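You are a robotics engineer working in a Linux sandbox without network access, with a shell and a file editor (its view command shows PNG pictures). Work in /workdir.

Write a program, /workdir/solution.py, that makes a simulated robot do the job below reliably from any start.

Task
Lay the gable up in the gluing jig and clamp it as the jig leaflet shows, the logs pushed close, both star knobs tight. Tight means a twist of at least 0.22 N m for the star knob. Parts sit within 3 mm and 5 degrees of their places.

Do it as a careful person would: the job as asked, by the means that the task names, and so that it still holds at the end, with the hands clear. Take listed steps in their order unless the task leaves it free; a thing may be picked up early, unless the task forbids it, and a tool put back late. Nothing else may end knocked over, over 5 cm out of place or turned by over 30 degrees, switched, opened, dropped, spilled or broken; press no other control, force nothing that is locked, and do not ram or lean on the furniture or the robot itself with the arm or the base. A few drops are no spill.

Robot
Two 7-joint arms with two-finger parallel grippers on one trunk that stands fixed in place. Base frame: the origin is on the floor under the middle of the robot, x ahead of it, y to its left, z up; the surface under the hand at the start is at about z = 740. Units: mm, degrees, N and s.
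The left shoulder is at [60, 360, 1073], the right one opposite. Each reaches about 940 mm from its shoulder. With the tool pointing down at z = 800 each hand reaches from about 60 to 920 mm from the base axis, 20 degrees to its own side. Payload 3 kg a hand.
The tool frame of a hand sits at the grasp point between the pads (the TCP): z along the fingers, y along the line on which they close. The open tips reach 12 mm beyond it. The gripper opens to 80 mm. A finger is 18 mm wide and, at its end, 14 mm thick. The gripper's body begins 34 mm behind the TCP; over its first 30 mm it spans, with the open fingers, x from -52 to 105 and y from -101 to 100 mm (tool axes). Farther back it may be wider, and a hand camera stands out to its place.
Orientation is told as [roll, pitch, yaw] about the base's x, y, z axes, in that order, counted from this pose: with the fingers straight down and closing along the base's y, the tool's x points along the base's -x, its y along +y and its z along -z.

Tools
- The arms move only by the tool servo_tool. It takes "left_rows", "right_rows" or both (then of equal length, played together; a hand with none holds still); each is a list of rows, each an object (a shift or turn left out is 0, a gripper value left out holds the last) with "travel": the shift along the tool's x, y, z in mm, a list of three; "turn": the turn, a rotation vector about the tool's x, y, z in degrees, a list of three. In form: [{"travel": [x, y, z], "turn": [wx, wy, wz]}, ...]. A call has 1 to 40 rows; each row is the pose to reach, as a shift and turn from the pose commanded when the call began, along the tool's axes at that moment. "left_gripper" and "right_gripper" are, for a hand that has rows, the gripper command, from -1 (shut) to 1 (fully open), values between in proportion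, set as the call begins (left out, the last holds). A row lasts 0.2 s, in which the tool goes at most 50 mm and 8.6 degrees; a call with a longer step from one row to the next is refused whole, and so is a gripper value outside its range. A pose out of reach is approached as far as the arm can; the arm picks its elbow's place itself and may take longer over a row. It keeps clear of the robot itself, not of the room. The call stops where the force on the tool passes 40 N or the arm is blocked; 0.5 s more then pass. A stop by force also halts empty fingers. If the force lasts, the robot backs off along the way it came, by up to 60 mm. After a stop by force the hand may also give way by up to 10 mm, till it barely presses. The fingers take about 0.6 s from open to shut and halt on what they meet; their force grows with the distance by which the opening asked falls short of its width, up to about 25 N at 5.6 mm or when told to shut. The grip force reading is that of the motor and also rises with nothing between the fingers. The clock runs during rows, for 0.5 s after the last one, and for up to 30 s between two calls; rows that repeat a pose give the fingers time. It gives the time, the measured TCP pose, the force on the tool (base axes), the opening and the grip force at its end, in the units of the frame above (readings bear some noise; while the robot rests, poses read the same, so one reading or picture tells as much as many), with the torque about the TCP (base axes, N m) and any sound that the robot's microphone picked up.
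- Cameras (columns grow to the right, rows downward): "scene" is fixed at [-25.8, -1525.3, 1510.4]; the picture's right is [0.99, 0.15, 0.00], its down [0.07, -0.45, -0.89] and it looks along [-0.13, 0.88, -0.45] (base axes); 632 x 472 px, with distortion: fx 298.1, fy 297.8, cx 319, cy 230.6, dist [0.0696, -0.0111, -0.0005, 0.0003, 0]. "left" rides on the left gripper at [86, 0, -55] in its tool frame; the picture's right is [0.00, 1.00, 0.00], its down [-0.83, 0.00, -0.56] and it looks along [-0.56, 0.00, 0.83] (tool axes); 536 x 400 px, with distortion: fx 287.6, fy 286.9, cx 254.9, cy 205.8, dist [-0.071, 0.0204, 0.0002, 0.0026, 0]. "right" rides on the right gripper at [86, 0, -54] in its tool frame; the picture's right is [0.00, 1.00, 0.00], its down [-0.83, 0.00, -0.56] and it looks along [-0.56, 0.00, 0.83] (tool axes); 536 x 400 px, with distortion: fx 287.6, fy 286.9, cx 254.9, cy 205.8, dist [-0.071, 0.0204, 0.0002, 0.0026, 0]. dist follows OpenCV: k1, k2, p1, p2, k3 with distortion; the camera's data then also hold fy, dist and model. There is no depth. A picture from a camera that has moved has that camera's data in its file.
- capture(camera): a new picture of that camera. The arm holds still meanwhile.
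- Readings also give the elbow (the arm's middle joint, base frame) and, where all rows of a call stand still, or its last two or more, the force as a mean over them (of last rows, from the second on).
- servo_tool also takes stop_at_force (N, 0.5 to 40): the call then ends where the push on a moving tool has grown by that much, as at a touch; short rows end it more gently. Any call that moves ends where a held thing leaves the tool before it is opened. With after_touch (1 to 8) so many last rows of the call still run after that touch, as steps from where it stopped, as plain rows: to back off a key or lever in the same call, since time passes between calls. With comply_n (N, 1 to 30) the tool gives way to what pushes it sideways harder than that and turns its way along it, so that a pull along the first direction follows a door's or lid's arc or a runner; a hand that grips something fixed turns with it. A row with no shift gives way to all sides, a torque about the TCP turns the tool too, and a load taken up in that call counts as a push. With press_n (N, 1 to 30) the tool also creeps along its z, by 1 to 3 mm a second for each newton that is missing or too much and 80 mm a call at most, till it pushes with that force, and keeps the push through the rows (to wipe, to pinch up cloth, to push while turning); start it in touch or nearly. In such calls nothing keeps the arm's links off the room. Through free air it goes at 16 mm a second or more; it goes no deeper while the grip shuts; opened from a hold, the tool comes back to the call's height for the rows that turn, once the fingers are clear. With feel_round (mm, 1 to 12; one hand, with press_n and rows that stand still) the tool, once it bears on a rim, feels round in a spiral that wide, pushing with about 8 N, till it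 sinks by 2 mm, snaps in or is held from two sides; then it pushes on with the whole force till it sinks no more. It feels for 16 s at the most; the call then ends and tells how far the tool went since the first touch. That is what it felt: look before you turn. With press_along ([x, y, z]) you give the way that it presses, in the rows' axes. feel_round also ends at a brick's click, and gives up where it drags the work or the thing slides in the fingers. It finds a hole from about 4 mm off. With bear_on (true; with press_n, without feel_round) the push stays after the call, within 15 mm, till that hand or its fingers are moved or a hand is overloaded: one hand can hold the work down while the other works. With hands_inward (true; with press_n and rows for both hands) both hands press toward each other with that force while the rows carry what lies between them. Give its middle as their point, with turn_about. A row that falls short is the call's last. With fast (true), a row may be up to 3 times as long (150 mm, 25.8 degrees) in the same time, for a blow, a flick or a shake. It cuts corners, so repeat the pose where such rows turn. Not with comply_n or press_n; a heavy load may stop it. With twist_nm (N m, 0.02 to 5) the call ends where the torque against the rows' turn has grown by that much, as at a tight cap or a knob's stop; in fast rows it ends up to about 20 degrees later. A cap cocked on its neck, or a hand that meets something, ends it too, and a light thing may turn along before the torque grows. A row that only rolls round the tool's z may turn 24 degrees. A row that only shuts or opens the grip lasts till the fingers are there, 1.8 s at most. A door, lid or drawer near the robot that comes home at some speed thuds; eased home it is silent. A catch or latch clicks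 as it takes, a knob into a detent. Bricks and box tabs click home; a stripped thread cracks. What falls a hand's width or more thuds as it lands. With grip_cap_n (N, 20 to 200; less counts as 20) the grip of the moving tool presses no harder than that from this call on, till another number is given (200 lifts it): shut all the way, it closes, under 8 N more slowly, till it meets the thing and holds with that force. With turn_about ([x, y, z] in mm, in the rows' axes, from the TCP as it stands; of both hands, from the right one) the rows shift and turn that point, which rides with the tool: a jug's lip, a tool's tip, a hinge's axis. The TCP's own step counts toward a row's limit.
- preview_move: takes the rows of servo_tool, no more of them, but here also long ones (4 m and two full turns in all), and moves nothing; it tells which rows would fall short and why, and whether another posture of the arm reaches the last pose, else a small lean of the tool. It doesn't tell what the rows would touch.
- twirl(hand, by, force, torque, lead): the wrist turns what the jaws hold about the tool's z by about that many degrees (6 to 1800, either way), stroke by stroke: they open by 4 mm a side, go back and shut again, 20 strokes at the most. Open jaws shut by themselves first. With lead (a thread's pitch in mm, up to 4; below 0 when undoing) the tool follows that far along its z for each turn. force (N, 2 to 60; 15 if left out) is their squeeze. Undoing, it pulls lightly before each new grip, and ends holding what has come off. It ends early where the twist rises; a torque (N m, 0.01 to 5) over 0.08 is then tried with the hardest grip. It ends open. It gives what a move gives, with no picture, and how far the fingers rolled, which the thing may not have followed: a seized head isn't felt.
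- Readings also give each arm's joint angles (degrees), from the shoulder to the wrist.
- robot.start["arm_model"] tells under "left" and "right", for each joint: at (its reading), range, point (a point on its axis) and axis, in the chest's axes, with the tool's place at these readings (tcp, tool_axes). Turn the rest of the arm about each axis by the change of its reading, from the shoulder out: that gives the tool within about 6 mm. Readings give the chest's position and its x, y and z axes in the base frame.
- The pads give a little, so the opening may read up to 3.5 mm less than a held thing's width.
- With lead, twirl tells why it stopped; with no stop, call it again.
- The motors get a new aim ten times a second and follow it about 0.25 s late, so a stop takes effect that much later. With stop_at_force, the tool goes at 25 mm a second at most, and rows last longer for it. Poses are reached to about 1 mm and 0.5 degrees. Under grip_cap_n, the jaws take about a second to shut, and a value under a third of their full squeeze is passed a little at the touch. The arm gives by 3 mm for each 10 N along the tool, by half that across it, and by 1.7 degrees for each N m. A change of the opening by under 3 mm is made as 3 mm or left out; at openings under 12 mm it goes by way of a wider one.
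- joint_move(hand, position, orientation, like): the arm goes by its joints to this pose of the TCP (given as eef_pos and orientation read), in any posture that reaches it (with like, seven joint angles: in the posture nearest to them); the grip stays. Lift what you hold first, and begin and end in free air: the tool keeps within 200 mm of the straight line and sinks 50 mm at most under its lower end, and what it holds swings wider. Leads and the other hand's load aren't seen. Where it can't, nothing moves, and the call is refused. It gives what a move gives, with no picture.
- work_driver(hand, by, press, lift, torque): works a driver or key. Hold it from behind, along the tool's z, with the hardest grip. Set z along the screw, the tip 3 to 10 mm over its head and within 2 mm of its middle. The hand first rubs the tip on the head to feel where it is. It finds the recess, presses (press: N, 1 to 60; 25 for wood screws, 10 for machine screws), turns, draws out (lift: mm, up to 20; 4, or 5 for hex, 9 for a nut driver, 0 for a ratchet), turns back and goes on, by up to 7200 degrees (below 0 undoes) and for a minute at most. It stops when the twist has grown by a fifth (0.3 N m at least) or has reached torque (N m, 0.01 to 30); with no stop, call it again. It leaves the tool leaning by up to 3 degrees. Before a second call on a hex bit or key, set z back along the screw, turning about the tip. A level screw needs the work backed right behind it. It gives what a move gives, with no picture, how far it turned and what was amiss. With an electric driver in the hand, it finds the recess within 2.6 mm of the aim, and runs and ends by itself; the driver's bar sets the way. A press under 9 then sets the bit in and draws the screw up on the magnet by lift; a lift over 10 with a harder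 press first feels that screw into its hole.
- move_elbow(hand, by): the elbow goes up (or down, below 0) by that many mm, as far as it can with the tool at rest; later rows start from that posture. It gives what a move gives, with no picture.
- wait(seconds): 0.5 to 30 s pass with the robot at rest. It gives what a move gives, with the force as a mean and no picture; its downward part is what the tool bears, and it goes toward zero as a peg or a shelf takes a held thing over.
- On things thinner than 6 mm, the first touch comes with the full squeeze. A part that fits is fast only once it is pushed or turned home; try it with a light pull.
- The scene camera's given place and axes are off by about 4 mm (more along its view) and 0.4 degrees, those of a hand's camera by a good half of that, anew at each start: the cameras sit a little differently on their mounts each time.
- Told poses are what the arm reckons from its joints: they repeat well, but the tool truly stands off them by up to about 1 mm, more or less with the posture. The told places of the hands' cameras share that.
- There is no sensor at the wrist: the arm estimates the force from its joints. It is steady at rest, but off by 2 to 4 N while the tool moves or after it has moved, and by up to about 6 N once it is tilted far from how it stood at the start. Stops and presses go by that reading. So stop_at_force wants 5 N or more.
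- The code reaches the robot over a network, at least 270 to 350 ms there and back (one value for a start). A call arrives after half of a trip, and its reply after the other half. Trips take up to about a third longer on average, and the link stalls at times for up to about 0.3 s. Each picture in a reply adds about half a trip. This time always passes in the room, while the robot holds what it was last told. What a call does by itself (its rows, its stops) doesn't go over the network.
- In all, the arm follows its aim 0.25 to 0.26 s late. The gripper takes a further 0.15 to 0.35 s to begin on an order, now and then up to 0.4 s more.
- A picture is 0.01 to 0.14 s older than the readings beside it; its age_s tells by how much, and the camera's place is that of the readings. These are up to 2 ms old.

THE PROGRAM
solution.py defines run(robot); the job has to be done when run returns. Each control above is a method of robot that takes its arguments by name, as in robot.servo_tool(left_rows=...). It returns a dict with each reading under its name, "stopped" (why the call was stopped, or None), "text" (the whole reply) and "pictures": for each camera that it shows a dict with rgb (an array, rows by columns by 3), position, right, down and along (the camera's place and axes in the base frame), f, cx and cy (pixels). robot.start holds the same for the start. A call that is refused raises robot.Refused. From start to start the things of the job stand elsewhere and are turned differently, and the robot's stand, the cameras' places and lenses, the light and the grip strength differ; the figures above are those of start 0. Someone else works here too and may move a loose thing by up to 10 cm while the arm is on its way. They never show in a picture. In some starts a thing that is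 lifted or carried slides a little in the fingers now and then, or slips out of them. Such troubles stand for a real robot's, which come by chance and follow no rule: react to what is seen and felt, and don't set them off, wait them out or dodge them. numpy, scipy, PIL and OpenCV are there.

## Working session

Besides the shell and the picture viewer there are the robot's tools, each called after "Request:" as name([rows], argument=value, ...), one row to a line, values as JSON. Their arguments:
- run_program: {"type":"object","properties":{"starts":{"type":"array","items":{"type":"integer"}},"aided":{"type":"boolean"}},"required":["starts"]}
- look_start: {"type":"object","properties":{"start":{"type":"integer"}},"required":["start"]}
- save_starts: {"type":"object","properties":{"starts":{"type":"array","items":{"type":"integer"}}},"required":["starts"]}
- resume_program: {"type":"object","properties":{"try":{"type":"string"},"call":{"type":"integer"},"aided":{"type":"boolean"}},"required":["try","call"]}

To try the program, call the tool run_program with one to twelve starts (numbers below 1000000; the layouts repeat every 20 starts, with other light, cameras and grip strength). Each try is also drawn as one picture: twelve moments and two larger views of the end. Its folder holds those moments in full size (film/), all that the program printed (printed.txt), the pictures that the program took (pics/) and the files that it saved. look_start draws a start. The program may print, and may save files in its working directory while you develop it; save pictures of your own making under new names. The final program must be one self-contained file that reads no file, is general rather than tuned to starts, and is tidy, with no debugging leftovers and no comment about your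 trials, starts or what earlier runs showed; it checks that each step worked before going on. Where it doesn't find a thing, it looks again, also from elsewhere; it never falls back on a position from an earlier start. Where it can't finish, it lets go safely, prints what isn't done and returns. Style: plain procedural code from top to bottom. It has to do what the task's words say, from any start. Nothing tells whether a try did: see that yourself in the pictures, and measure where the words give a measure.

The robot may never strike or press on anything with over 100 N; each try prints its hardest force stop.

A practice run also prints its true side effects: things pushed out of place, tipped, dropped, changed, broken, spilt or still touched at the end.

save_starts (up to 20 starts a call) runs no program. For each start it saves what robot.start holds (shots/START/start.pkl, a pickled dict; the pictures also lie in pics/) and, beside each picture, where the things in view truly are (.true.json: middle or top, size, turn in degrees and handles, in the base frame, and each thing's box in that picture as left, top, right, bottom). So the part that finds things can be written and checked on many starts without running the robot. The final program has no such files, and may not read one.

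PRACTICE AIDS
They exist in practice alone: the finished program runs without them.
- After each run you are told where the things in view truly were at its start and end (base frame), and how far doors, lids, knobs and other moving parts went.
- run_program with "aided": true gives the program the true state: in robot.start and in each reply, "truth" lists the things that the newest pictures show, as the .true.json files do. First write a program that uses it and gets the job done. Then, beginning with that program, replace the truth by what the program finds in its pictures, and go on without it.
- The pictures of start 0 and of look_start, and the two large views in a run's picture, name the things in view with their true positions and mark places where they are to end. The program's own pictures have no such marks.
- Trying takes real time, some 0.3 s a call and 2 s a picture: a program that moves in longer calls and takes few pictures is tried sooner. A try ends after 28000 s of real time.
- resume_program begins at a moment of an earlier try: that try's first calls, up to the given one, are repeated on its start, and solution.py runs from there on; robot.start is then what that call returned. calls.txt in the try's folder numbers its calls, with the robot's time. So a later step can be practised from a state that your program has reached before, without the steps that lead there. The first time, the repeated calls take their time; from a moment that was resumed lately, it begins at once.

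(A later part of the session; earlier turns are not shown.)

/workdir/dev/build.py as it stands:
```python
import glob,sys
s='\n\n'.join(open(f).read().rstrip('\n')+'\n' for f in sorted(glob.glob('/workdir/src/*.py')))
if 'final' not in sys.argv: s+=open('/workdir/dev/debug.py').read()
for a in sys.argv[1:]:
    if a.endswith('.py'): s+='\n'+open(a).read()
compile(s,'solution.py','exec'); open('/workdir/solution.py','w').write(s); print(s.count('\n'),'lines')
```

Request:
run_program(starts=[310,311,312,313,314,315,316,317,318,319], aided=false)

```text
start 310: the program ran to its end; ended at 1181 s after 346 calls; force stops 0; side effects: none; picture: runs/036_start310/film.png
truly, at the start (base frame, mm): eaves mitered log middle [625.0, 321.0, 756.0], turned -90.0 degrees; lower mitered log middle [453.0, 321.0, 756.0], turned -117.0 degrees; upper mitered log middle [683.0, 248.0, 756.0], turned 79.0 degrees; peak mitered log middle [560.0, 329.0, 756.0], turned -90.0 degrees; heel spacer middle [499.0, -373.0, 756.0], turned -130.0 degrees; clamping bar middle [463.0, -251.0, 755.0], turned -90.0 degrees; thick washer middle [622.0, -190.0, 758.0], turned -91.0 degrees; heel spacer middle [695.0, -433.0, 753.0], turned 43.0 degrees; clamping bar middle [556.0, -328.0, 755.0], turned -89.0 degrees; thick washer middle [622.0, -260.0, 758.0], turned -91.0 degrees; star knob middle [731.0, -218.0, 759.0], turned -177.0 degrees; star knob middle [565.0, -206.0, 759.0], turned -8.0 degrees; gable stock board middle [600.0, 325.0, 744.0], turned -90.0 degrees; clamp board middle [601.0, -280.0, 751.0], turned -91.0 degrees; gluing jig middle [620.0, 20.0, 771.0], turned -90.0 degrees; jig leaflet middle [873.0, 49.0, 873.0], turned -90.0 degrees
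truly, at the end (base frame, mm): eaves mitered log middle [556.0, 19.0, 768.0], turned -91.0 degrees; lower mitered log middle [576.0, 18.0, 768.0], turned -91.0 degrees; upper mitered log middle [595.0, 18.0, 768.0], turned -91.0 degrees; peak mitered log middle [615.0, 18.0, 768.0], turned -91.0 degrees; heel spacer middle [693.0, 51.0, 768.0], turned -103.0 degrees; clamping bar middle [625.0, 52.0, 781.0], turned -1.0 degrees; thick washer middle [649.0, -18.0, 789.0], turned -77.0 degrees; heel spacer middle [692.0, -18.0, 768.0], turned 153.0 degrees; clamping bar middle [623.0, -18.0, 781.0], turned -1.0 degrees; thick washer middle [650.0, 52.0, 789.0], turned -107.0 degrees; star knob middle [649.0, -18.0, 801.0], turned 155.0 degrees; star knob middle [651.0, 52.0, 801.0], turned -42.0 degrees
Setback: the right arm did not get there
The gable is laid up and clamped.

start 311: the program ran to its end; ended at 902 s after 248 calls; force stops 0; side effects: none; picture: runs/036_start311/film.png
truly, at the start (base frame, mm): eaves mitered log middle [575.0, 271.0, 756.0], turned -90.0 degrees; lower mitered log middle [446.0, 381.0, 756.0], turned -70.0 degrees; upper mitered log middle [640.0, 263.0, 756.0], turned -90.0 degrees; peak mitered log middle [401.0, 199.0, 756.0], turned 166.0 degrees; heel spacer middle [625.0, -436.0, 756.0], turned -58.0 degrees; clamping bar middle [383.0, -329.0, 746.0], turned 93.0 degrees; thick washer middle [570.0, -245.0, 758.0], turned -90.0 degrees; heel spacer middle [545.0, -477.0, 756.0], turned 149.0 degrees; clamping bar middle [500.0, -315.0, 755.0], turned -90.0 degrees; thick washer middle [570.0, -315.0, 758.0], turned -90.0 degrees; star knob middle [643.0, -372.0, 759.0], turned -177.0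 degrees; star knob middle [447.0, -340.0, 759.0], turned -99.0 degrees; clamp board middle [550.0, -335.0, 751.0], turned -90.0 degrees; gable stock board middle [550.0, 275.0, 744.0], turned -90.0 degrees; gluing jig middle [570.0, -30.0, 771.0], turned -90.0 degrees; jig leaflet middle [818.0, 14.0, 873.0], turned -89.0 degrees
truly, at the end (base frame, mm): eaves mitered log middle [508.0, -31.0, 768.0], turned -90.0 degrees; lower mitered log middle [528.0, -31.0, 768.0], turned -90.0 degrees; upper mitered log middle [547.0, -31.0, 768.0], turned -90.0 degrees; peak mitered log middle [567.0, -32.0, 768.0], turned -90.0 degrees; clamping bar middle [576.0, -66.0, 781.0], turned 0.0 degrees; thick washer middle [602.0, -67.0, 789.0], turned -76.0 degrees; clamping bar middle [576.0, 2.0, 781.0], turned 1.0 degrees
The gable is laid up and clamped.

start 312: the program ran to its end; ended at 981 s after 273 calls; force stops 1, the hardest at 40 N; side effects: none; picture: runs/036_start312/film.png
truly, at the start (base frame, mm): eaves mitered log middle [631.0, 354.0, 756.0], turned -98.0 degrees; lower mitered log middle [490.0, 398.0, 756.0], turned -92.0 degrees; upper mitered log middle [684.0, 366.0, 756.0], turned -92.0 degrees; peak mitered log middle [726.0, 285.0, 756.0], turned 89.0 degrees; heel spacer middle [494.0, -302.0, 756.0], turned -166.0 degrees; clamping bar middle [492.0, -172.0, 755.0], turned -86.0 degrees; thick washer middle [620.0, -145.0, 758.0], turned -90.0 degrees; heel spacer middle [719.0, -185.0, 756.0], turned -106.0 degrees; clamping bar middle [435.0, -294.0, 746.0], turned -88.0 degrees; thick washer middle [620.0, -215.0, 758.0], turned -90.0 degrees; star knob middle [745.0, -344.0, 759.0], turned 33.0 degrees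; star knob middle [632.0, -392.0, 751.0], turned -90.0 degrees; gable stock board middle [595.0, 382.0, 744.0], turned -92.0 degrees; clamp board middle [600.0, -235.0, 751.0], turned -90.0 degrees; gluing jig middle [620.0, 70.0, 771.0], turned -90.0 degrees; jig leaflet middle [875.0, 106.0, 873.0], turned -90.0 degrees
truly, at the end (base frame, mm): eaves mitered log middle [559.0, 71.0, 768.0], turned -90.0 degrees; lower mitered log middle [579.0, 70.0, 768.0], turned -90.0 degrees; upper mitered log middle [598.0, 70.0, 768.0], turned -90.0 degrees; peak mitered log middle [618.0, 70.0, 768.0], turned -90.0 degrees; heel spacer middle [695.0, 105.0, 768.0], turned -151.0 degrees; clamping bar middle [627.0, 104.0, 781.0], turned 0.0 degrees; thick washer middle [653.0, 35.0, 789.0], turned -74.0 degrees; heel spacer middle [696.0, 35.0, 768.0], turned -91.0 degrees; clamping bar middle [627.0, 35.0, 781.0], turned 0.0 degrees; star knob middle [653.0, 35.0, 801.0], turned 16.0 degrees; star knob middle [653.0, 105.0, 801.0], turned -92.0 degrees
Setback: the right hand was stopped on its way: stopped in row 2 (right hand): the force on the tool passed its limit at 40 N (the reading
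The gable is laid up and clamped.

start 313: the program ran to its end; ended at 935 s after 256 calls; force stops 0; side effects: none; picture: runs/036_start313/film.png
truly, at the start (base frame, mm): eaves mitered log middle [525.0, 271.0, 756.0], turned -90.0 degrees; lower mitered log middle [420.0, 358.0, 756.0], turned -91.0 degrees; upper mitered log middle [590.0, 263.0, 756.0], turned -90.0 degrees; peak mitered log middle [342.0, 232.0, 755.0], turned -114.0 degrees; heel spacer middle [567.0, -304.0, 756.0], turned -168.0 degrees; clamping bar middle [351.0, -265.0, 755.0], turned 60.0 degrees; thick washer middle [521.0, -247.0, 758.0], turned -90.0 degrees; heel spacer middle [624.0, -314.0, 756.0], turned 175.0 degrees; clamping bar middle [441.0, -287.0, 755.0], turned 83.0 degrees; thick washer middle [521.0, -317.0, 758.0], turned -90.0 degrees; star knob middle [648.0, -447.0, 759.0], turned -63.0 degrees; star knob middle [573.0, -415.0, 759.0], turned 38.0 degrees; gable stock board middle [500.0, 275.0, 744.0], turned -90.0 degrees; doll blanket middle [794.0, 425.0, 761.0], its own corners [[763.0, 425.0, 741.0], [771.0, 327.0, 742.0], [809.0, 358.0, 753.0], [898.0, 543.0, 750.0]], 29% lying open; clamp board middle [501.0, -337.0, 751.0], turned -90.0 degrees; gluing jig middle [520.0, -30.0, 771.0], turned -90.0 degrees
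truly, at the end (base frame, mm): eaves mitered log middle [458.0, -30.0, 768.0], turned -90.0 degrees; lower mitered log middle [478.0, -30.0, 768.0], turned -90.0 degrees; upper mitered log middle [497.0, -30.0, 768.0], turned -90.0 degrees; peak mitered log middle [517.0, -31.0, 768.0], turned -90.0 degrees; heel spacer middle [594.0, 4.0, 768.0], turned -137.0 degrees; clamping bar middle [525.0, -66.0, 781.0], turned 0.0 degrees; thick washer middle [552.0, -66.0, 789.0], turned -76.0 degrees; heel spacer middle [594.0, -66.0, 768.0], turned -155.0 degrees; clamping bar middle [526.0, 4.0, 781.0], turned 0.0 degrees; star knob middle [552.0, -66.0, 801.0], turned -66.0 degrees; star knob middle [552.0, 4.0, 801.0], turned 38.0 degrees
The gable is laid up and clamped.

start 314: the program ran to its end; ended at 975 s after 282 calls; force stops 0; side effects: none; picture: runs/036_start314/film.png
truly, at the start (base frame, mm): eaves mitered log middle [500.0, 418.0, 756.0], turned 93.0 degrees; lower mitered log middle [377.0, 393.0, 756.0], turned -76.0 degrees; upper mitered log middle [451.0, 352.0, 756.0], turned -97.0 degrees; peak mitered log middle [673.0, 448.0, 751.0], turned 70.0 degrees; heel spacer middle [358.0, -124.0, 753.0], turned -30.0 degrees; clamping bar middle [406.0, -170.0, 755.0], turned -90.0 degrees; thick washer middle [536.0, -100.0, 758.0], turned -90.0 degrees; heel spacer middle [602.0, -298.0, 756.0], turned -142.0 degrees; clamping bar middle [490.0, -255.0, 755.0], turned 86.0 degrees; thick washer middle [536.0, -170.0, 758.0], turned -90.0 degrees; star knob middle [587.0, -152.0, 759.0], turned -126.0 degrees; star knob middle [472.0, -125.0, 759.0], turned -23.0 degrees; gable stock board middle [500.0, 425.0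, 744.0], turned -90.0 degrees; clamp board middle [516.0, -190.0, 751.0], turned -90.0 degrees; bed leaflet middle [789.0, -300.0, 873.0], turned -90.0 degrees; gluing jig middle [520.0, 120.0, 771.0], turned -90.0 degrees
truly, at the end (base frame, mm): eaves mitered log middle [459.0, 119.0, 768.0], turned -90.0 degrees; lower mitered log middle [479.0, 119.0, 768.0], turned -90.0 degrees; upper mitered log middle [498.0, 119.0, 768.0], turned -90.0 degrees; peak mitered log middle [518.0, 119.0, 768.0], turned -90.0 degrees; heel spacer middle [594.0, 84.0, 768.0], turned -1.0 degrees; clamping bar middle [526.0, 84.0, 781.0], turned 0.0 degrees; thick washer middle [552.0, 84.0, 789.0], turned -91.0 degrees; heel spacer middle [595.0, 154.0, 768.0], turned -98.0 degrees; clamping bar middle [527.0, 154.0, 781.0], turned 0.0 degrees; star knob middle [553.0, 154.0, 801.0], turned -137.0 degrees; star knob middle [553.0, 84.0, 801.0], turned -70.0 degrees
Setback: the peak log had to be drawn clear first
Setback: the eaves log is no longer where it was
The gable is laid up and clamped.

start 315: the program ran to its end; ended at 1108 s after 320 calls; force stops 0; side effects: none; picture: runs/036_start315/film.png
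truly, at the start (base frame, mm): eaves mitered log middle [475.0, 221.0, 756.0], turned -90.0 degrees; upper mitered log middle [540.0, 213.0, 756.0], turned -90.0 degrees; peak mitered log middle [396.0, 276.0, 756.0], turned -37.0 degrees; heel spacer middle [589.0, -411.0, 756.0], turned 78.0 degrees; clamping bar middle [352.0, -389.0, 755.0], turned 92.0 degrees; heel spacer middle [538.0, -410.0, 756.0], turned -39.0 degrees; clamping bar middle [393.0, -369.0, 755.0], turned -87.0 degrees; star knob middle [474.0, -422.0, 759.0], turned 176.0 degrees; star knob middle [589.0, -467.0, 759.0], turned 158.0 degrees; gable stock board middle [450.0, 225.0, 744.0], turned -90.0 degrees; jig leaflet middle [729.0, -47.0, 873.0], turned -91.0 degrees; bed leaflet middle [739.0, -500.0, 873.0], turned -90.0 degrees; clamp board middle [444.0, -386.0, 751.0], turned -87.0 degrees; gluing jig middle [470.0, -80.0, 771.0], turned -90.0 degrees; doll blanket middle [744.0, 375.0, 761.0], its own corners [[713.0, 375.0, 741.0], [721.0, 277.0, 742.0], [759.0, 308.0, 753.0], [848.0, 493.0, 750.0]], 29% lying open
truly, at the end (base frame, mm): eaves mitered log middle [410.0, -80.0, 768.0], turned -90.0 degrees; lower mitered log middle [429.0, -80.0, 768.0], turned -90.0 degrees; upper mitered log middle [449.0, -80.0, 768.0], turned -90.0 degrees; clamping bar middle [478.0, -115.0, 781.0], turned 0.0 degrees; clamping bar middle [477.0, -45.0, 781.0], turned 0.0 degrees; star knob middle [503.0, -45.0, 801.0], turned 171.0 degrees; star knob middle [504.0, -115.0, 801.0], turned 153.0 degrees
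Setback: the upper log slipped out of the fingers
Setback: the eaves log is no longer where it was
The gable is laid up and clamped.

start 316: the program ran to its end; ended at 958 s after 276 calls; force stops 0; side effects: none; picture: runs/036_start316/film.png
truly, at the start (base frame, mm): eaves mitered log middle [625.0, 271.0, 756.0], turned -90.0 degrees; lower mitered log middle [495.0, 287.0, 756.0], turned -90.0 degrees; upper mitered log middle [690.0, 263.0, 756.0], turned -90.0 degrees; peak mitered log middle [417.0, 277.0, 750.0], turned -108.0 degrees; heel spacer middle [640.0, -401.0, 756.0], turned 98.0 degrees; clamping bar middle [486.0, -281.0, 755.0], turned 92.0 degrees; thick washer middle [626.0, -253.0, 758.0], turned -92.0 degrees; heel spacer middle [689.0, -473.0, 756.0], turned -118.0 degrees; clamping bar middle [552.0, -439.0, 755.0], turned 107.0 degrees; thick washer middle [624.0, -323.0, 758.0], turned -92.0 degrees; star knob middle [691.0, -269.0, 759.0], turned -116.0 degrees; star knob middle [742.0, -413.0, 759.0], turned 40.0 degrees; clamp board middle [603.0, -342.0, 751.0], turned -92.0 degrees; gable stock board middle [600.0, 275.0, 744.0], turned -90.0 degrees; gluing jig middle [620.0, -30.0, 771.0], turned -90.0 degrees; jig leaflet middle [885.0, 20.0, 873.0], turned -90.0 degrees
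truly, at the end (base frame, mm): eaves mitered log middle [558.0, -30.0, 768.0], turned -90.0 degrees; lower mitered log middle [578.0, -30.0, 768.0], turned -90.0 degrees; upper mitered log middle [597.0, -30.0, 768.0], turned -90.0 degrees; peak mitered log middle [617.0, -30.0, 768.0], turned -90.0 degrees; clamping bar middle [626.0, -65.0, 781.0], turned 0.0 degrees; thick washer middle [652.0, -65.0, 789.0], turned -91.0 degrees; clamping bar middle [626.0, 4.0, 781.0], turned 1.0 degrees; star knob middle [653.0, -65.0, 801.0], turned -148.0 degrees
The gable is laid up and clamped.

start 317: the program ran to its end; ended at 940 s after 265 calls; force stops 0; side effects: none; picture: runs/036_start317/film.png
truly, at the start (base frame, mm): eaves mitered log middle [677.0, 273.0, 756.0], turned -94.0 degrees; lower mitered log middle [509.0, 326.0, 756.0], turned -87.0 degrees; upper mitered log middle [741.0, 261.0, 756.0], turned -94.0 degrees; peak mitered log middle [595.0, 355.0, 756.0], turned -120.0 degrees; heel spacer middle [494.0, -392.0, 753.0], turned -179.0 degrees; clamping bar middle [523.0, -277.0, 755.0], turned 117.0 degrees; thick washer middle [671.0, -251.0, 758.0], turned -90.0 degrees; heel spacer middle [735.0, -440.0, 756.0], turned -42.0 degrees; clamping bar middle [602.0, -321.0, 755.0], turned -90.0 degrees; thick washer middle [672.0, -321.0, 758.0], turned -90.0 degrees; star knob middle [680.0, -386.0, 759.0], turned -103.0 degrees; star knob middle [783.0, -336.0, 759.0], turned -26.0 degrees; gable stock board middle [652.0, 279.0, 744.0], turned -94.0 degrees; clamp board middle [652.0, -341.0, 751.0], turned -90.0 degrees; gluing jig middle [670.0, -30.0, 771.0], turned -90.0 degrees
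truly, at the end (base frame, mm): eaves mitered log middle [609.0, -30.0, 768.0], turned -90.0 degrees; lower mitered log middle [629.0, -30.0, 768.0], turned -90.0 degrees; upper mitered log middle [648.0, -30.0, 768.0], turned -90.0 degrees; peak mitered log middle [668.0, -30.0, 768.0], turned -90.0 degrees; clamping bar middle [677.0, -66.0, 781.0], turned 0.0 degrees; thick washer middle [703.0, -66.0, 789.0], turned -90.0 degrees; clamping bar middle [677.0, 4.0, 781.0], turned 0.0 degrees
Setback: the eaves log slipped out of the fingers
The gable is laid up and clamped.

start 318: the program ran to its end; ended at 903 s after 252 calls; force stops 0; side effects: none; picture: runs/036_start318/film.png
truly, at the start (base frame, mm): eaves mitered log middle [617.0, 323.0, 756.0], turned -91.0 degrees; lower mitered log middle [481.0, 381.0, 756.0], turned 83.0 degrees; upper mitered log middle [670.0, 278.0, 756.0], turned 95.0 degrees; peak mitered log middle [532.0, 372.0, 756.0], turned 92.0 degrees; heel spacer middle [521.0, -377.0, 756.0], turned 129.0 degrees; clamping bar middle [490.0, -265.0, 755.0], turned -90.0 degrees; thick washer middle [620.0, -195.0, 758.0], turned -90.0 degrees; heel spacer middle [626.0, -439.0, 752.0], turned 84.0 degrees; clamping bar middle [550.0, -265.0, 755.0], turned -90.0 degrees; thick washer middle [620.0, -265.0, 758.0], turned -90.0 degrees; star knob middle [671.0, -380.0, 759.0], turned -76.0 degrees; star knob middle [668.0, -270.0, 759.0], turned 4.0 degrees; clamp board middle [600.0, -285.0, 751.0], turned -90.0 degrees; gluing jig middle [620.0, 20.0, 771.0], turned -90.0 degrees; gable stock board middle [592.0, 327.0, 744.0], turned -91.0 degrees; jig leaflet middle [867.0, 133.0, 873.0], turned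 -88.0 degrees
truly, at the end (base frame, mm): eaves mitered log middle [559.0, 20.0, 768.0], turned -90.0 degrees; lower mitered log middle [579.0, 20.0, 768.0], turned -90.0 degrees; upper mitered log middle [598.0, 20.0, 768.0], turned -90.0 degrees; peak mitered log middle [618.0, 20.0, 768.0], turned -90.0 degrees; clamping bar middle [627.0, 55.0, 781.0], turned 0.0 degrees; thick washer middle [654.0, -16.0, 789.0], turned -74.0 degrees; clamping bar middle [627.0, -16.0, 781.0], turned 0.0 degrees; star knob middle [653.0, 55.0, 801.0], turned -92.0 degrees; star knob middle [653.0, -15.0, 801.0], turned -10.0 degrees
The gable is laid up and clamped.

start 319: the program ran to its end; ended at 1460 s after 395 calls; force stops 0; side effects: none; picture: runs/036_start319/film.png
truly, at the start (base frame, mm): eaves mitered log middle [525.0, 321.0, 756.0], turned -90.0 degrees; upper mitered log middle [564.0, 303.0, 756.0], turned 85.0 degrees; peak mitered log middle [645.0, 380.0, 756.0], turned 123.0 degrees; heel spacer middle [415.0, -381.0, 756.0], turned 126.0 degrees; clamping bar middle [512.0, -391.0, 755.0], turned 77.0 degrees; thick washer middle [520.0, -195.0, 758.0], turned -90.0 degrees; heel spacer middle [657.0, -286.0, 753.0], turned 90.0 degrees; clamping bar middle [450.0, -265.0, 755.0], turned -90.0 degrees; thick washer middle [520.0, -265.0, 758.0], turned -90.0 degrees; star knob middle [629.0, -234.0, 759.0], turned -38.0 degrees; star knob middle [327.0, -335.0, 750.0], turned 128.0 degrees; gable stock board middle [500.0, 325.0, 744.0], turned -90.0 degrees; clamp board middle [500.0, -285.0, 751.0], turned -90.0 degrees; gluing jig middle [520.0, 20.0, 771.0], turned -90.0 degrees; bed leaflet middle [789.0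, -400.0, 873.0], turned -90.0 degrees; jig leaflet middle [772.0, 78.0, 873.0], turned -92.0 degrees
truly, at the end (base frame, mm): eaves mitered log middle [454.0, 21.0, 768.0], turned -91.0 degrees; lower mitered log middle [474.0, 21.0, 768.0], turned -91.0 degrees; upper mitered log middle [493.0, 20.0, 768.0], turned -91.0 degrees; peak mitered log middle [513.0, 19.0, 768.0], turned -91.0 degrees; heel spacer middle [591.0, 53.0, 768.0], turned 163.0 degrees; clamping bar middle [522.0, 54.0, 781.0], turned -1.0 degrees; thick washer middle [547.0, -17.0, 789.0], turned -76.0 degrees; clamping bar middle [521.0, -16.0, 781.0], turned -2.0 degrees; thick washer middle [549.0, 53.0, 789.0], turned -77.0 degrees; star knob middle [549.0, 53.0, 801.0], turned -54.0 degrees; star knob middle [547.0, -17.0, 801.0], turned 63.0 degrees
Setback: the lower log slipped out of the fingers
Setback: the lower log slipped out of the fingers
Setback: the knob did not tighten
Setback: the jig is no longer where it was
The gable is laid up and clamped.
```

```bash
cd /workdir && md5sum solution.py && ls runs/036_start311 runs/036_start311/film && ls runs/036_start311/pics | tail -4 && tail -12 runs/036_start311/calls.txt | cut -c1-220 && python - <<'E'
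import glob,cv2,numpy as np
ims=[]
for s in range(310,320):
    f=sorted(glob.glob(f'runs/036_start{s}/pics/*.png'))[-1]
    im=cv2.imread(f); im=(255*(im/255.)**0.7).astype(np.uint8)[::-1,::-1].copy()
    cv2.putText(im,str(s),(5,25),0,0.8,(0,255,255),2); ims.append(im[:340,30:506])
ims+= [ims[0]*0]*2
cv2.imwrite('/tmp/a.png',np.vstack([np.hstack(ims[i:i+4]) for i in range(0,12,4)]))
E
```

```text
09aee03b0759f1fdc3a18599c8de072b  solution.py
runs/036_start311:
calls.txt
film
film.png
pics
printed.txt
solution.py

runs/036_start311/film:
00_0s.png
01_33s.png
02_67s.png
03_102s.png
04_128s.png
05_166s.png
06_223s.png
07_287s.png
08_372s.png
09_464s.png
10_697s.png
11_902s.png
283_right.json
283_right.png
293_right.json
293_right.png
237 702.0 s servo_tool
238 706.9 s servo_tool
239 708.3 s servo_tool
240 708.6 s capture
241 774.6 s twirl
242 840.0 s twirl
243 877.7 s twirl
244 891.1 s twirl
245 892.7 s servo_tool
246 895.8 s servo_tool
247 896.1 s capture
248 901.6 s servo_tool
```

View /tmp/a.png

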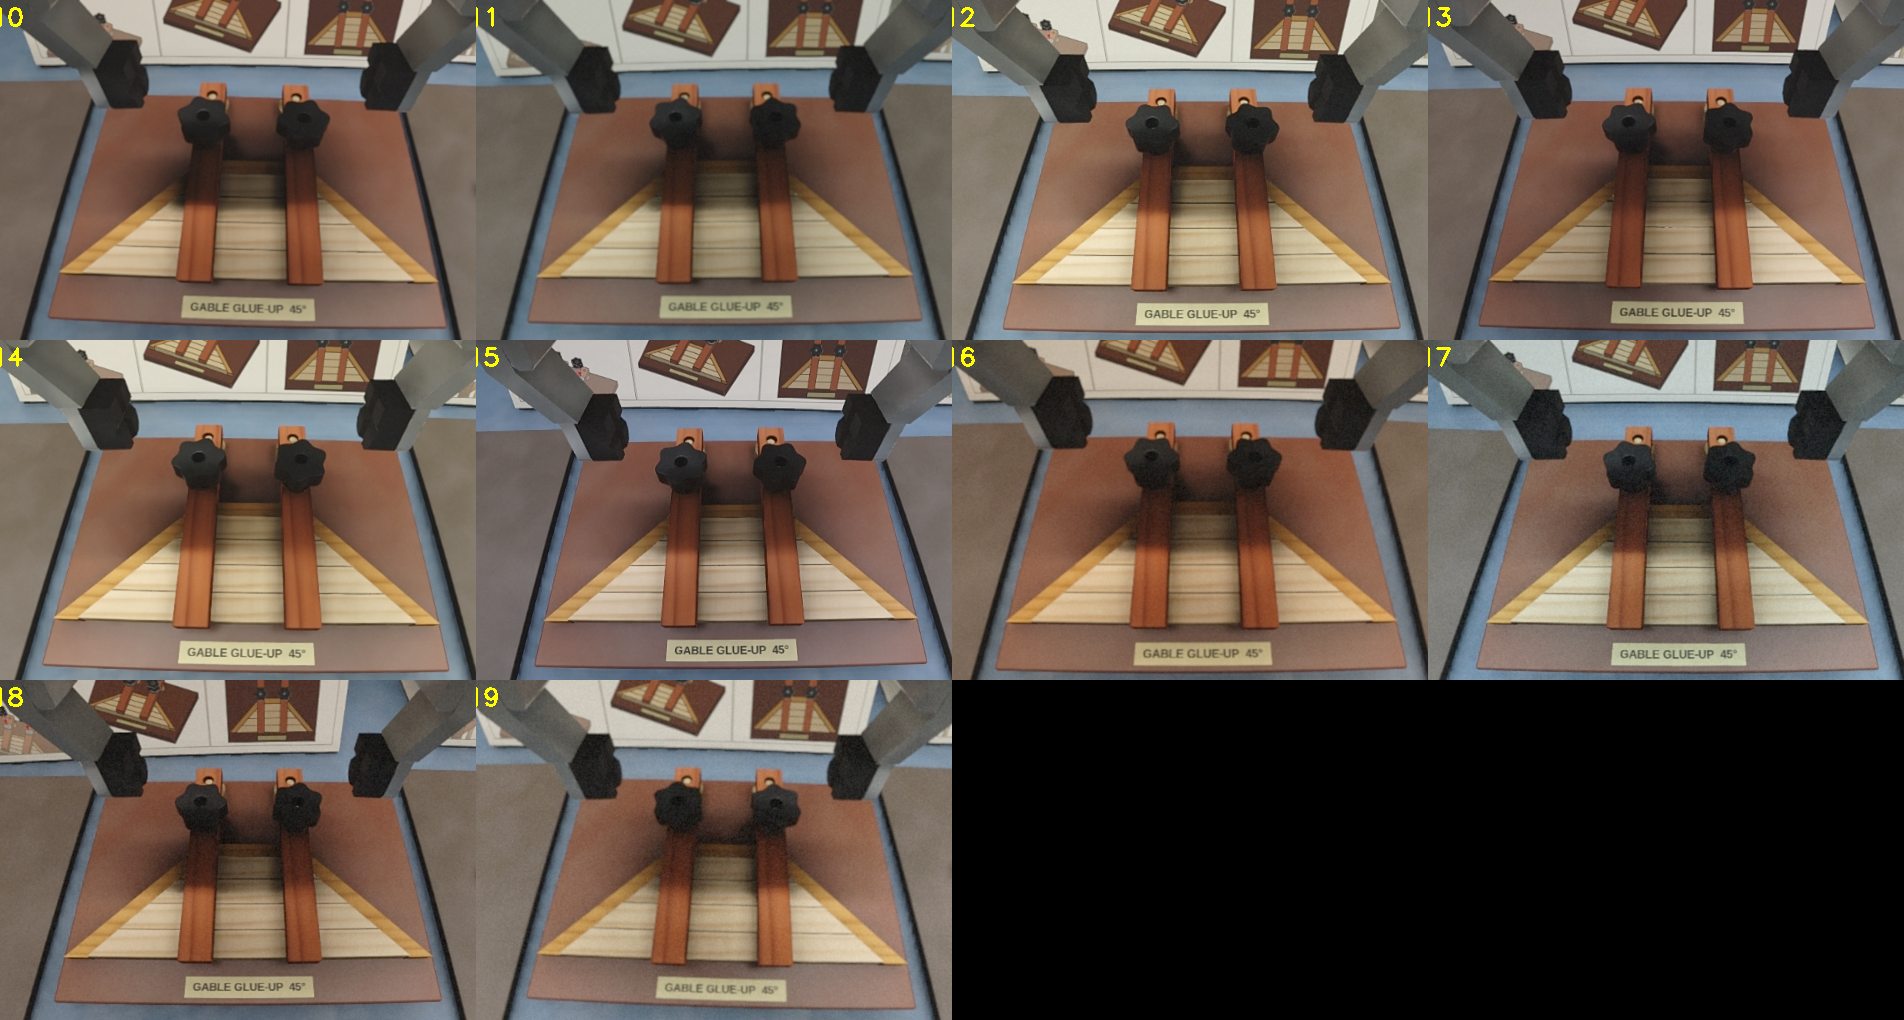

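```bash
cd /workdir && cat runs/036_start312/printed.txt; for s in 312 319 310; do echo == $s; awk '{printf "%s:%d%s ", $1, $2, ($4=="servo_tool"?"s":($4=="capture"?"C":($4=="twirl"?"T":"J")))}' runs/036_start$s/calls.txt | fold -w 4000; echo; done; grep -v -E "(servo_tool|capture|twirl|joint_move)$" runs/036_start31[029]/calls.txt | head; ls runs/036_start312/pics | head -4; cat runs/036_start312/pics/$(ls runs/036_start312/pics | grep json | tail -1) | head -c 700
```

```text
Setback: the right hand was stopped on its way: stopped in row 2 (right hand): the force on the tool passed its limit at 40 N (the reading
The gable is laid up and clamped.
== 312
1:3s 2:5s 3:5C 4:9s 5:9C 6:12s 7:12C 8:14s 9:15C 10:19s 11:19C 12:24s 13:24C 14:32s 15:36s 16:37C 17:39s 18:40C 19:42s 20:43C 21:47s 22:47C 23:51s 24:51C 25:58s 26:59C 27:61s 28:62C 29:64s 30:64C 31:67s 32:67C 33:79s 34:79C 35:81s 36:84s 37:86s 38:87s 39:95s 40:95C 41:98s 42:100s 43:102s 44:104s 45:105s 46:106s 47:108s 48:113s 49:114s 50:118s 51:119C 52:124s 53:125C 54:126s 55:129s 56:131s 57:133s 58:136s 59:136C 60:139s 61:141s 62:143s 63:145s 64:146s 65:147s 66:149s 67:153s 68:155s 69:159s 70:160C 71:165s 72:165C 73:167s 74:170s 75:172s 76:174s 77:177s 78:177C 79:180s 80:182s 81:184s 82:186s 83:187s 84:188s 85:190s 86:194s 87:196s 88:200s 89:201C 90:206s 91:207C 92:209s 93:212s 94:213s 95:215s 96:218s 97:218C 98:221s 99:224s 100:225s 101:227s 102:228s 103:230s 104:232s 105:236s 106:238s 107:242s 108:242C 109:247s 110:252s 111:252C 112:255s 113:255C 114:258s 115:258C 116:260s 117:261C 118:280s 119:280C 120:282s 121:285s 122:287s 123:288s 124:292s 125:293C 126:295s 127:297s 128:305s 129:306s 130:306C 131:308s 132:310s 133:312s 134:313C 135:317s 136:318C 137:319s 138:322s 139:324s 140:325s 141:328s 142:328C 143:331s 144:336s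 145:336C 146:338s 147:340s 148:342s 149:343C 150:350s 151:357s 152:357C 153:359s 154:362s 155:364s 156:365s 157:369s 158:370C 159:372s 160:377s 161:378C 162:379s 163:381s 164:383s 165:383C 166:389s 167:395s 168:395C 169:397s 170:400s 171:401s 172:403s 173:404s 174:412s 175:415s 176:417s 177:418s 178:422s 179:423C 180:425s 181:425C 182:428s 183:428C 184:434s 185:434C 186:436s 187:439s 188:440s 189:442s 190:447s 191:447C 192:449s 193:455s 194:455C 195:457s 196:458s 197:460s 198:460C 199:463s 200:464C 201:466s 202:467C 203:469s 204:469C 205:472s 206:472C 207:487s 208:487C 209:489s 210:492s 211:493s 212:495s 213:498s 214:499C 215:501s 216:505s 217:505C 218:507s 219:508s 220:511s 221:511C 222:515s 223:515C 224:517s 225:520s 226:522s 227:523s 228:526s 229:526C 230:528s 231:532s 232:533C 233:534s 234:536s 235:539s 236:539C 237:544s 238:544C 239:546s 240:549s 241:551s 242:553s 243:557s 244:557C 245:559s 246:562s 247:562C 248:630T 249:697T 250:737T 251:751T 252:753s 253:756s 254:756C 255:761s 256:761C 257:763s 258:766s 259:768s 260:770s 261:774s 262:774C 263:776s 264:779s 265:779C 266:848T 267:915T 268:954T 269:969T 270:971s 271:973s 272:974C 273:980s 
== 319
1:3s 2:6s 3:6C 4:11s 5:11C 6:14s 7:14C 8:16s 9:17C 10:21s 11:21C 12:26s 13:26C 14:34s 15:38s 16:39C 17:41s 18:42C 19:44s 20:44C 21:49s 22:49C 23:53s 24:53C 25:61s 26:61C 27:63s 28:64C 29:66s 30:67C 31:69s 32:70C 33:96s 34:96C 35:98s 36:101s 37:102s 38:104s 39:110s 40:111C 41:113s 42:116s 43:117s 44:119s 45:125s 46:126s 47:128s 48:132s 49:134s 50:138s 51:139C 52:144s 53:144C 54:146s 55:149s 56:151s 57:152s 58:159s 59:159C 60:162s 61:164s 62:166s 63:167s 64:169s 65:170s 66:172s 67:176s 68:178s 69:182s 70:182C 71:186s 72:186C 73:189s 74:189C 75:195s 76:195C 77:197s 78:200s 79:202s 80:203s 81:205s 82:206s 83:211s 84:211C 85:214s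 86:214C 87:217s 88:218C 89:221s 90:221C 91:229s 92:236s 93:237C 94:240s 95:240C 96:246s 97:246C 98:248s 99:251s 100:253s 101:254s 102:258s 103:261s 104:263s 105:265s 106:266s 107:269s 108:273s 109:275s 110:279s 111:279C 112:282s 113:282C 114:289s 115:294s 116:295C 117:296s 118:300s 119:301s 120:303s 121:306s 122:306C 123:308s 124:310s 125:311s 126:316s 127:316C 128:319s 129:319C 130:322s 131:322C 132:325s 133:325C 134:344s 135:344C 136:347s 137:347C 138:350s 139:350C 140:353s 141:353C 142:361s 143:362C 144:363s 145:367s 146:368s 147:370s 148:371s 149:372C 150:374s 151:377s 152:378s 153:380s 154:381s 155:383s 156:384s 157:389s 158:391s 159:395s 160:395C 161:401s 162:401C 163:403s 164:406s 165:407s 166:409s 167:412s 168:413C 169:415s 170:418s 171:419s 172:421s 173:423s 174:424s 175:426s 176:430s 177:432s 178:436s 179:436C 180:442s 181:447s 182:447C 183:450s 184:450C 185:454s 186:454C 187:457s 188:457C 189:469s 190:469C 191:472s 192:475s 193:476s 194:478s 195:482s 196:482C 197:485s 198:487s 199:495s 200:496s 201:496C 202:498s 203:500s 204:502s 205:503C 206:507s 207:508C 208:511s 209:511C 210:515s 211:516C 212:518s 213:521s 214:522s 215:524s 216:529s 217:529C 218:534s 219:538s 220:539s 221:541s 222:543s 223:544C 224:546s 225:546C 226:553s 227:559s 228:559C 229:561s 230:564s 231:565s 232:567s 233:570s 234:570C 235:572s 236:575s 237:578s 238:579s 239:580C 240:581s 241:583s 242:586s 243:586C 244:592s 245:596s 246:596C 247:599s 248:599C 249:602s 250:603C 251:605s 252:605C 253:618s 254:619C 255:621s 256:624s 257:625s 258:627s 259:631s 260:631C 261:633s 262:639s 263:639C 264:641s 265:643s 266:645s 267:645C 268:651s 269:651C 270:653s 271:656s 272:657s 273:659s 274:664s 275:664C 276:666s 277:672s 278:672C 279:674s 280:676s 281:678s 282:678C 283:683s 284:683C 285:685s 286:688s 287:689s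 288:691s 289:694s 290:695C 291:697s 292:700s 293:701C 294:703s 295:704s 296:707s 297:707C 298:711s 299:711C 300:713s 301:716s 302:718s 303:719s 304:722s 305:722C 306:724s 307:728s 308:729C 309:730s 310:732s 311:734s 312:735C 313:739s 314:739C 315:741s 316:744s 317:746s 318:748s 319:752s 320:752C 321:754s 322:756s 323:757C 324:828T 325:896T 326:957T 327:1027T 328:1088T 329:1089s 330:1092s 331:1093C 332:1096s 333:1100s 334:1126T 335:1139T 336:1141s 337:1148s 338:1148C 339:1151s 340:1151C 341:1154s 342:1154C 343:1157s 344:1157C 345:1159s 346:1160C 347:1166s 348:1174s 349:1174C 350:1176s 351:1179s 352:1181s 353:1183s 354:1187s 355:1187C 356:1189s 357:1191s 358:1209s 359:1210s 360:1210C 361:1212s 362:1214s 363:1215C 364:1217s 365:1220s 366:1223s 367:1225s 368:1226s 369:1231s 370:1231C 371:1233s 372:1234C 373:1237s 374:1238C 375:1241s 376:1242C 377:1246s 378:1246C 379:1248s 380:1251s 381:1253s 382:1255s 383:1258s 384:1258C 385:1260s 386:1263s 387:1263C 388:1331T 389:1396T 390:1434T 391:1447T 392:1449s 393:1453s 394:1454C 395:1459s 
== 310
1:3s 2:6s 3:6C 4:10s 5:10C 6:12s 7:13C 8:15s 9:16C 10:20s 11:20C 12:24s 13:25C 14:33s 15:37s 16:38C 17:40s 18:41C 19:43s 20:43C 21:48s 22:48C 23:52s 24:53C 25:60s 26:60C 27:63s 28:63C 29:66s 30:67C 31:69s 32:70C 33:82s 34:82C 35:84s 36:87s 37:89s 38:90s 39:93s 40:94C 41:96s 42:99s 43:100s 44:102s 45:103s 46:104s 47:106s 48:110s 49:112s 50:116s 51:117C 52:122s 53:122C 54:124s 55:127s 56:128s 57:130s 58:136s 59:137C 60:139s 61:142s 62:143s 63:145s 64:146s 65:147s 66:149s 67:153s 68:155s 69:159s 70:160C 71:166s 72:166C 73:168s 74:171s 75:173s 76:174s 77:177s 78:178C 79:180s 80:183s 81:185s 82:186s 83:188s 84:189s 85:191s 86:195s 87:197s 88:201s 89:201C 90:207s 91:207C 92:209s 93:212s 94:213s 95:215s 96:218s 97:218C 98:221s 99:223s 100:225s 101:227s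 102:228s 103:230s 104:231s 105:236s 106:238s 107:242s 108:242C 109:247s 110:252s 111:252C 112:254s 113:255C 114:257s 115:258C 116:260s 117:260C 118:274s 119:274C 120:276s 121:279s 122:281s 123:282s 124:286s 125:286C 126:289s 127:294s 128:294C 129:295s 130:297s 131:300s 132:300C 133:304s 134:305C 135:307s 136:307C 137:313s 138:313C 139:315s 140:318s 141:320s 142:321s 143:327s 144:327C 145:329s 146:334s 147:335C 148:337s 149:338s 150:341s 151:341C 152:347s 153:347C 154:349s 155:352s 156:354s 157:356s 158:360s 159:360C 160:362s 161:367s 162:368C 163:370s 164:371s 165:373s 166:374C 167:379s 168:379C 169:381s 170:384s 171:386s 172:387s 173:391s 174:392C 175:394s 176:399s 177:416s 178:418s 179:418C 180:420s 181:422s 182:423J 183:424J 184:425J 185:427J 186:428J 187:429J 188:430J 189:432J 190:433J 191:434J 192:439s 193:442s 194:443s 195:445s 196:449s 197:450C 198:452s 199:452C 200:455s 201:455C 202:461s 203:461C 204:463s 205:466s 206:468s 207:469s 208:474s 209:474C 210:476s 211:481s 212:483s 213:484s 214:485C 215:486s 216:488s 217:490s 218:490C 219:493s 220:494C 221:496s 222:496C 223:499s 224:499C 225:502s 226:502C 227:512s 228:512C 229:514s 230:517s 231:518s 232:520s 233:523s 234:523C 235:526s 236:528s 237:538s 238:539s 239:539C 240:541s 241:543s 242:543C 243:545s 244:548s 245:566s 246:567s 247:576s 248:577s 249:577C 250:579s 251:581s 252:581C 253:583s 254:587s 255:604s 256:606s 257:624s 258:625s 259:640s 260:641C 261:642s 262:646s 263:649s 264:650s 265:652s 266:654s 267:654C 268:657s 269:657C 270:673s 271:679s 272:679C 273:681s 274:684s 275:685s 276:687s 277:690s 278:690C 279:692s 280:696s 281:696C 282:698s 283:700s 284:702s 285:702C 286:708s 287:712s 288:712C 289:715s 290:715C 291:718s 292:719C 293:721s 294:721C 295:732s 296:732C 297:734s 298:737s 299:738s 300:740s 301:743s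 302:743C 303:745s 304:749s 305:749C 306:751s 307:752s 308:755s 309:755C 310:759s 311:759C 312:761s 313:764s 314:766s 315:768s 316:771s 317:772C 318:774s 319:776s 320:776C 321:844T 322:909T 323:947T 324:960T 325:962s 326:965s 327:965C 328:970s 329:970C 330:972s 331:975s 332:976s 333:978s 334:981s 335:981C 336:983s 337:986s 338:986C 339:1054T 340:1119T 341:1156T 342:1169T 343:1171s 344:1174s 345:1175C 346:1180s 
000_left.json
000_left.png
000_right.json
000_right.png
{"position": [524.0, 69.4, 969.6], "right": [0.0001, 1.0, 0.0002], "down": [0.9126, -0.0001, 0.4089], "along": [0.4089, 0.0001, -0.9126], "f": 287.6, "cx": 254.9, "cy": 205.8, "fy": 286.9, "dist": [-0.071, 0.0204, 0.0002, 0.0026, 0], "model": "radial", "age_s": 0.036}
```

```bash
cd /workdir && ls runs/036_start312/pics | grep png | tr '\n' ' ' | cut -c1-900; python - <<'E'
import glob,cv2,numpy as np,re
def caps(s):
    n=[int(l.split()[0]) for l in open(f'runs/036_start{s}/calls.txt') if 'capture' in l]
    f=[x for x in sorted(glob.glob(f'runs/036_start{s}/pics/*.png')) if '/000_' not in x]
    assert len(n)==len(f),(len(n),len(f))
    return dict(zip(n,f))
ims=[]
for s,cs in ((312,(168,179,185)),(319,(323,331,338)),(310,(174,179,249))):
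    c=caps(s)
    for k in cs:
        im=cv2.imread(c[k]); im=(255*(im/255.)**0.6).astype(np.uint8)[::-1,::-1].copy()
        cv2.putText(im,f'{s}#{k}',(5,390),0,0.8,(0,255,255),2); ims.append(im)
cv2.imwrite('/tmp/a.png',np.vstack([np.hstack(ims[i:i+3]) for i in range(0,9,3)]))
E
```

```text
000_left.png 000_right.png 000_scene.png 004_right.png 006_right.png 009_right.png 011_right.png 014_right.png 016_right.png 020_left.png 023_left.png 025_left.png 028_left.png 030_left.png 033_left.png 035_left.png 038_left.png 040_left.png 043_left.png 051_left.png 066_left.png 068_left.png 076_left.png 089_left.png 092_left.png 099_left.png 112_left.png 114_left.png 121_left.png 134_left.png 138_right.png 140_right.png 142_right.png 144_right.png 147_right.png 153_right.png 159_right.png 164_right.png 166_right.png 172_right.png 176_right.png 180_right.png 184_left.png 191_left.png 194_left.png 198_left.png 202_right.png 214_right.png 216_right.png 218_right.png 221_right.png 227_right.png 230_right.png 235_right.png 237_right.png 239_right.png 241_right.png 243_right.png 246_right.png 252_right.png 255_right.png 259_right.png 262_right.png 268_right.png 271_right.png 275_right.png 27
```

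View /tmp/a.png

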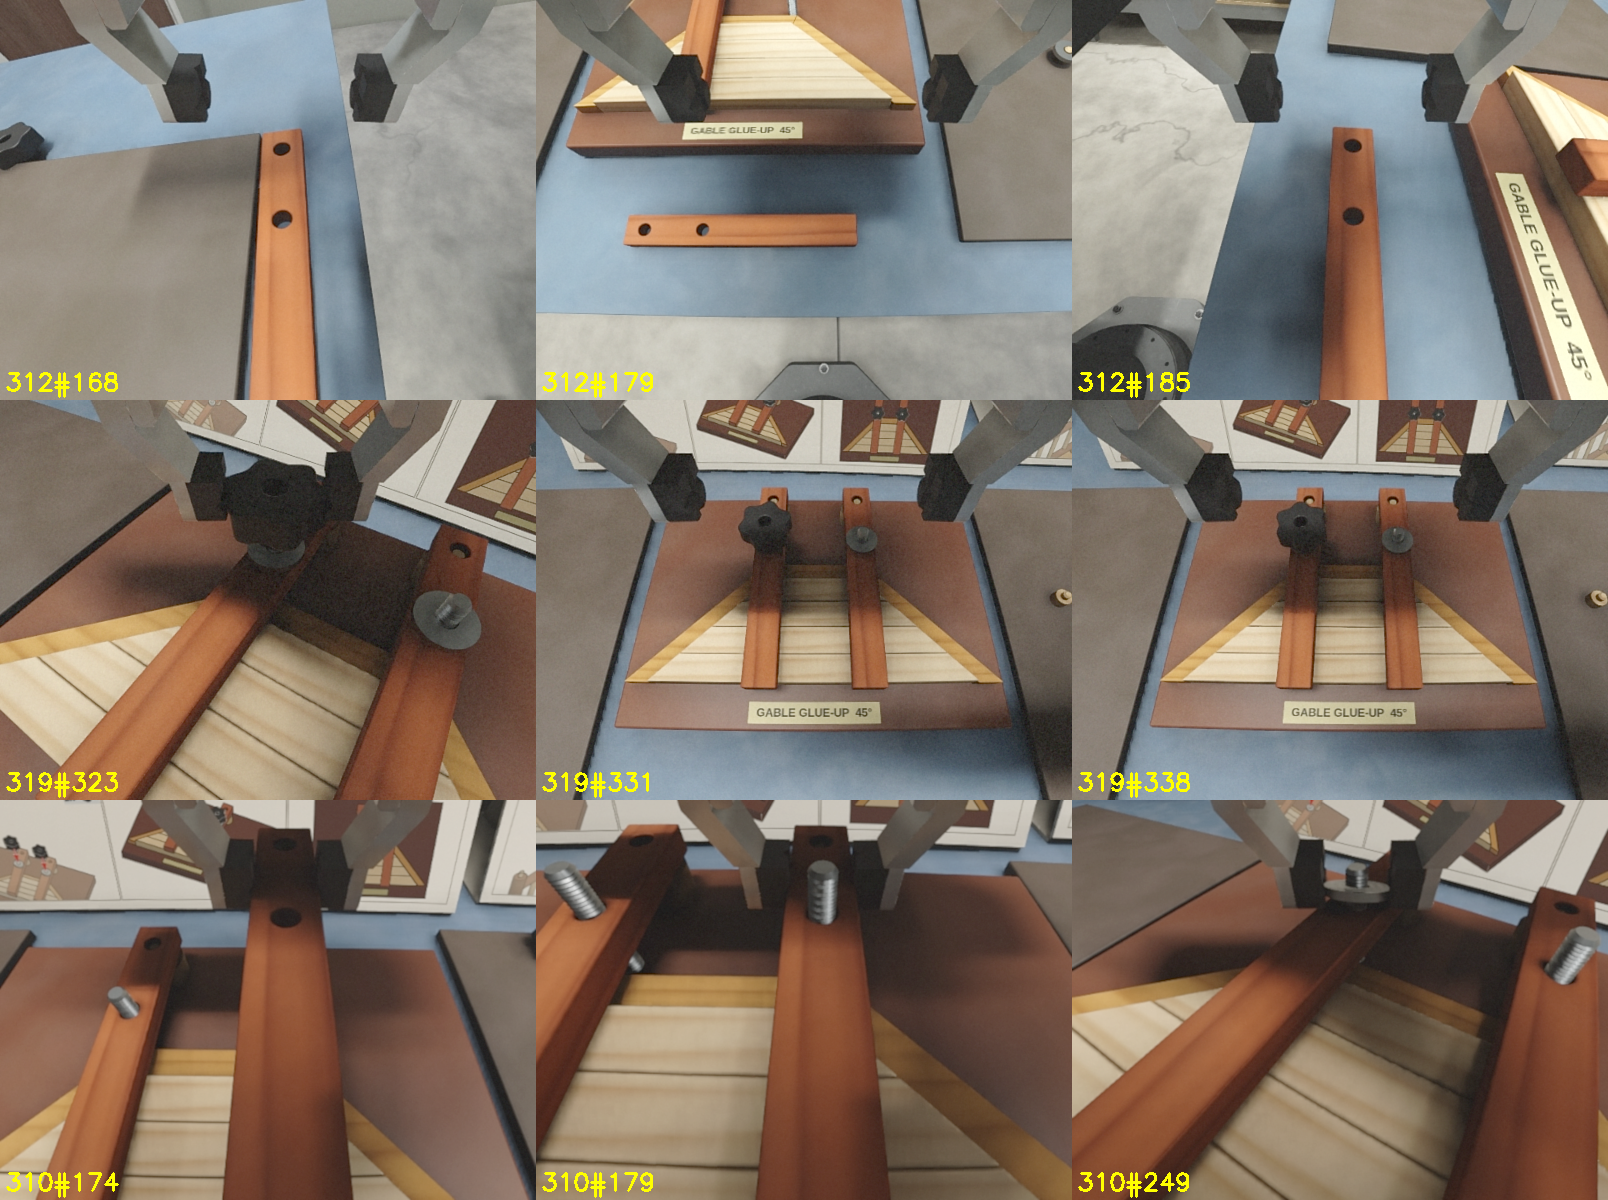

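```bash
cd /workdir && cp solution.py dev/final_036.py && python dev/build.py
```

```text
1650 lines
```

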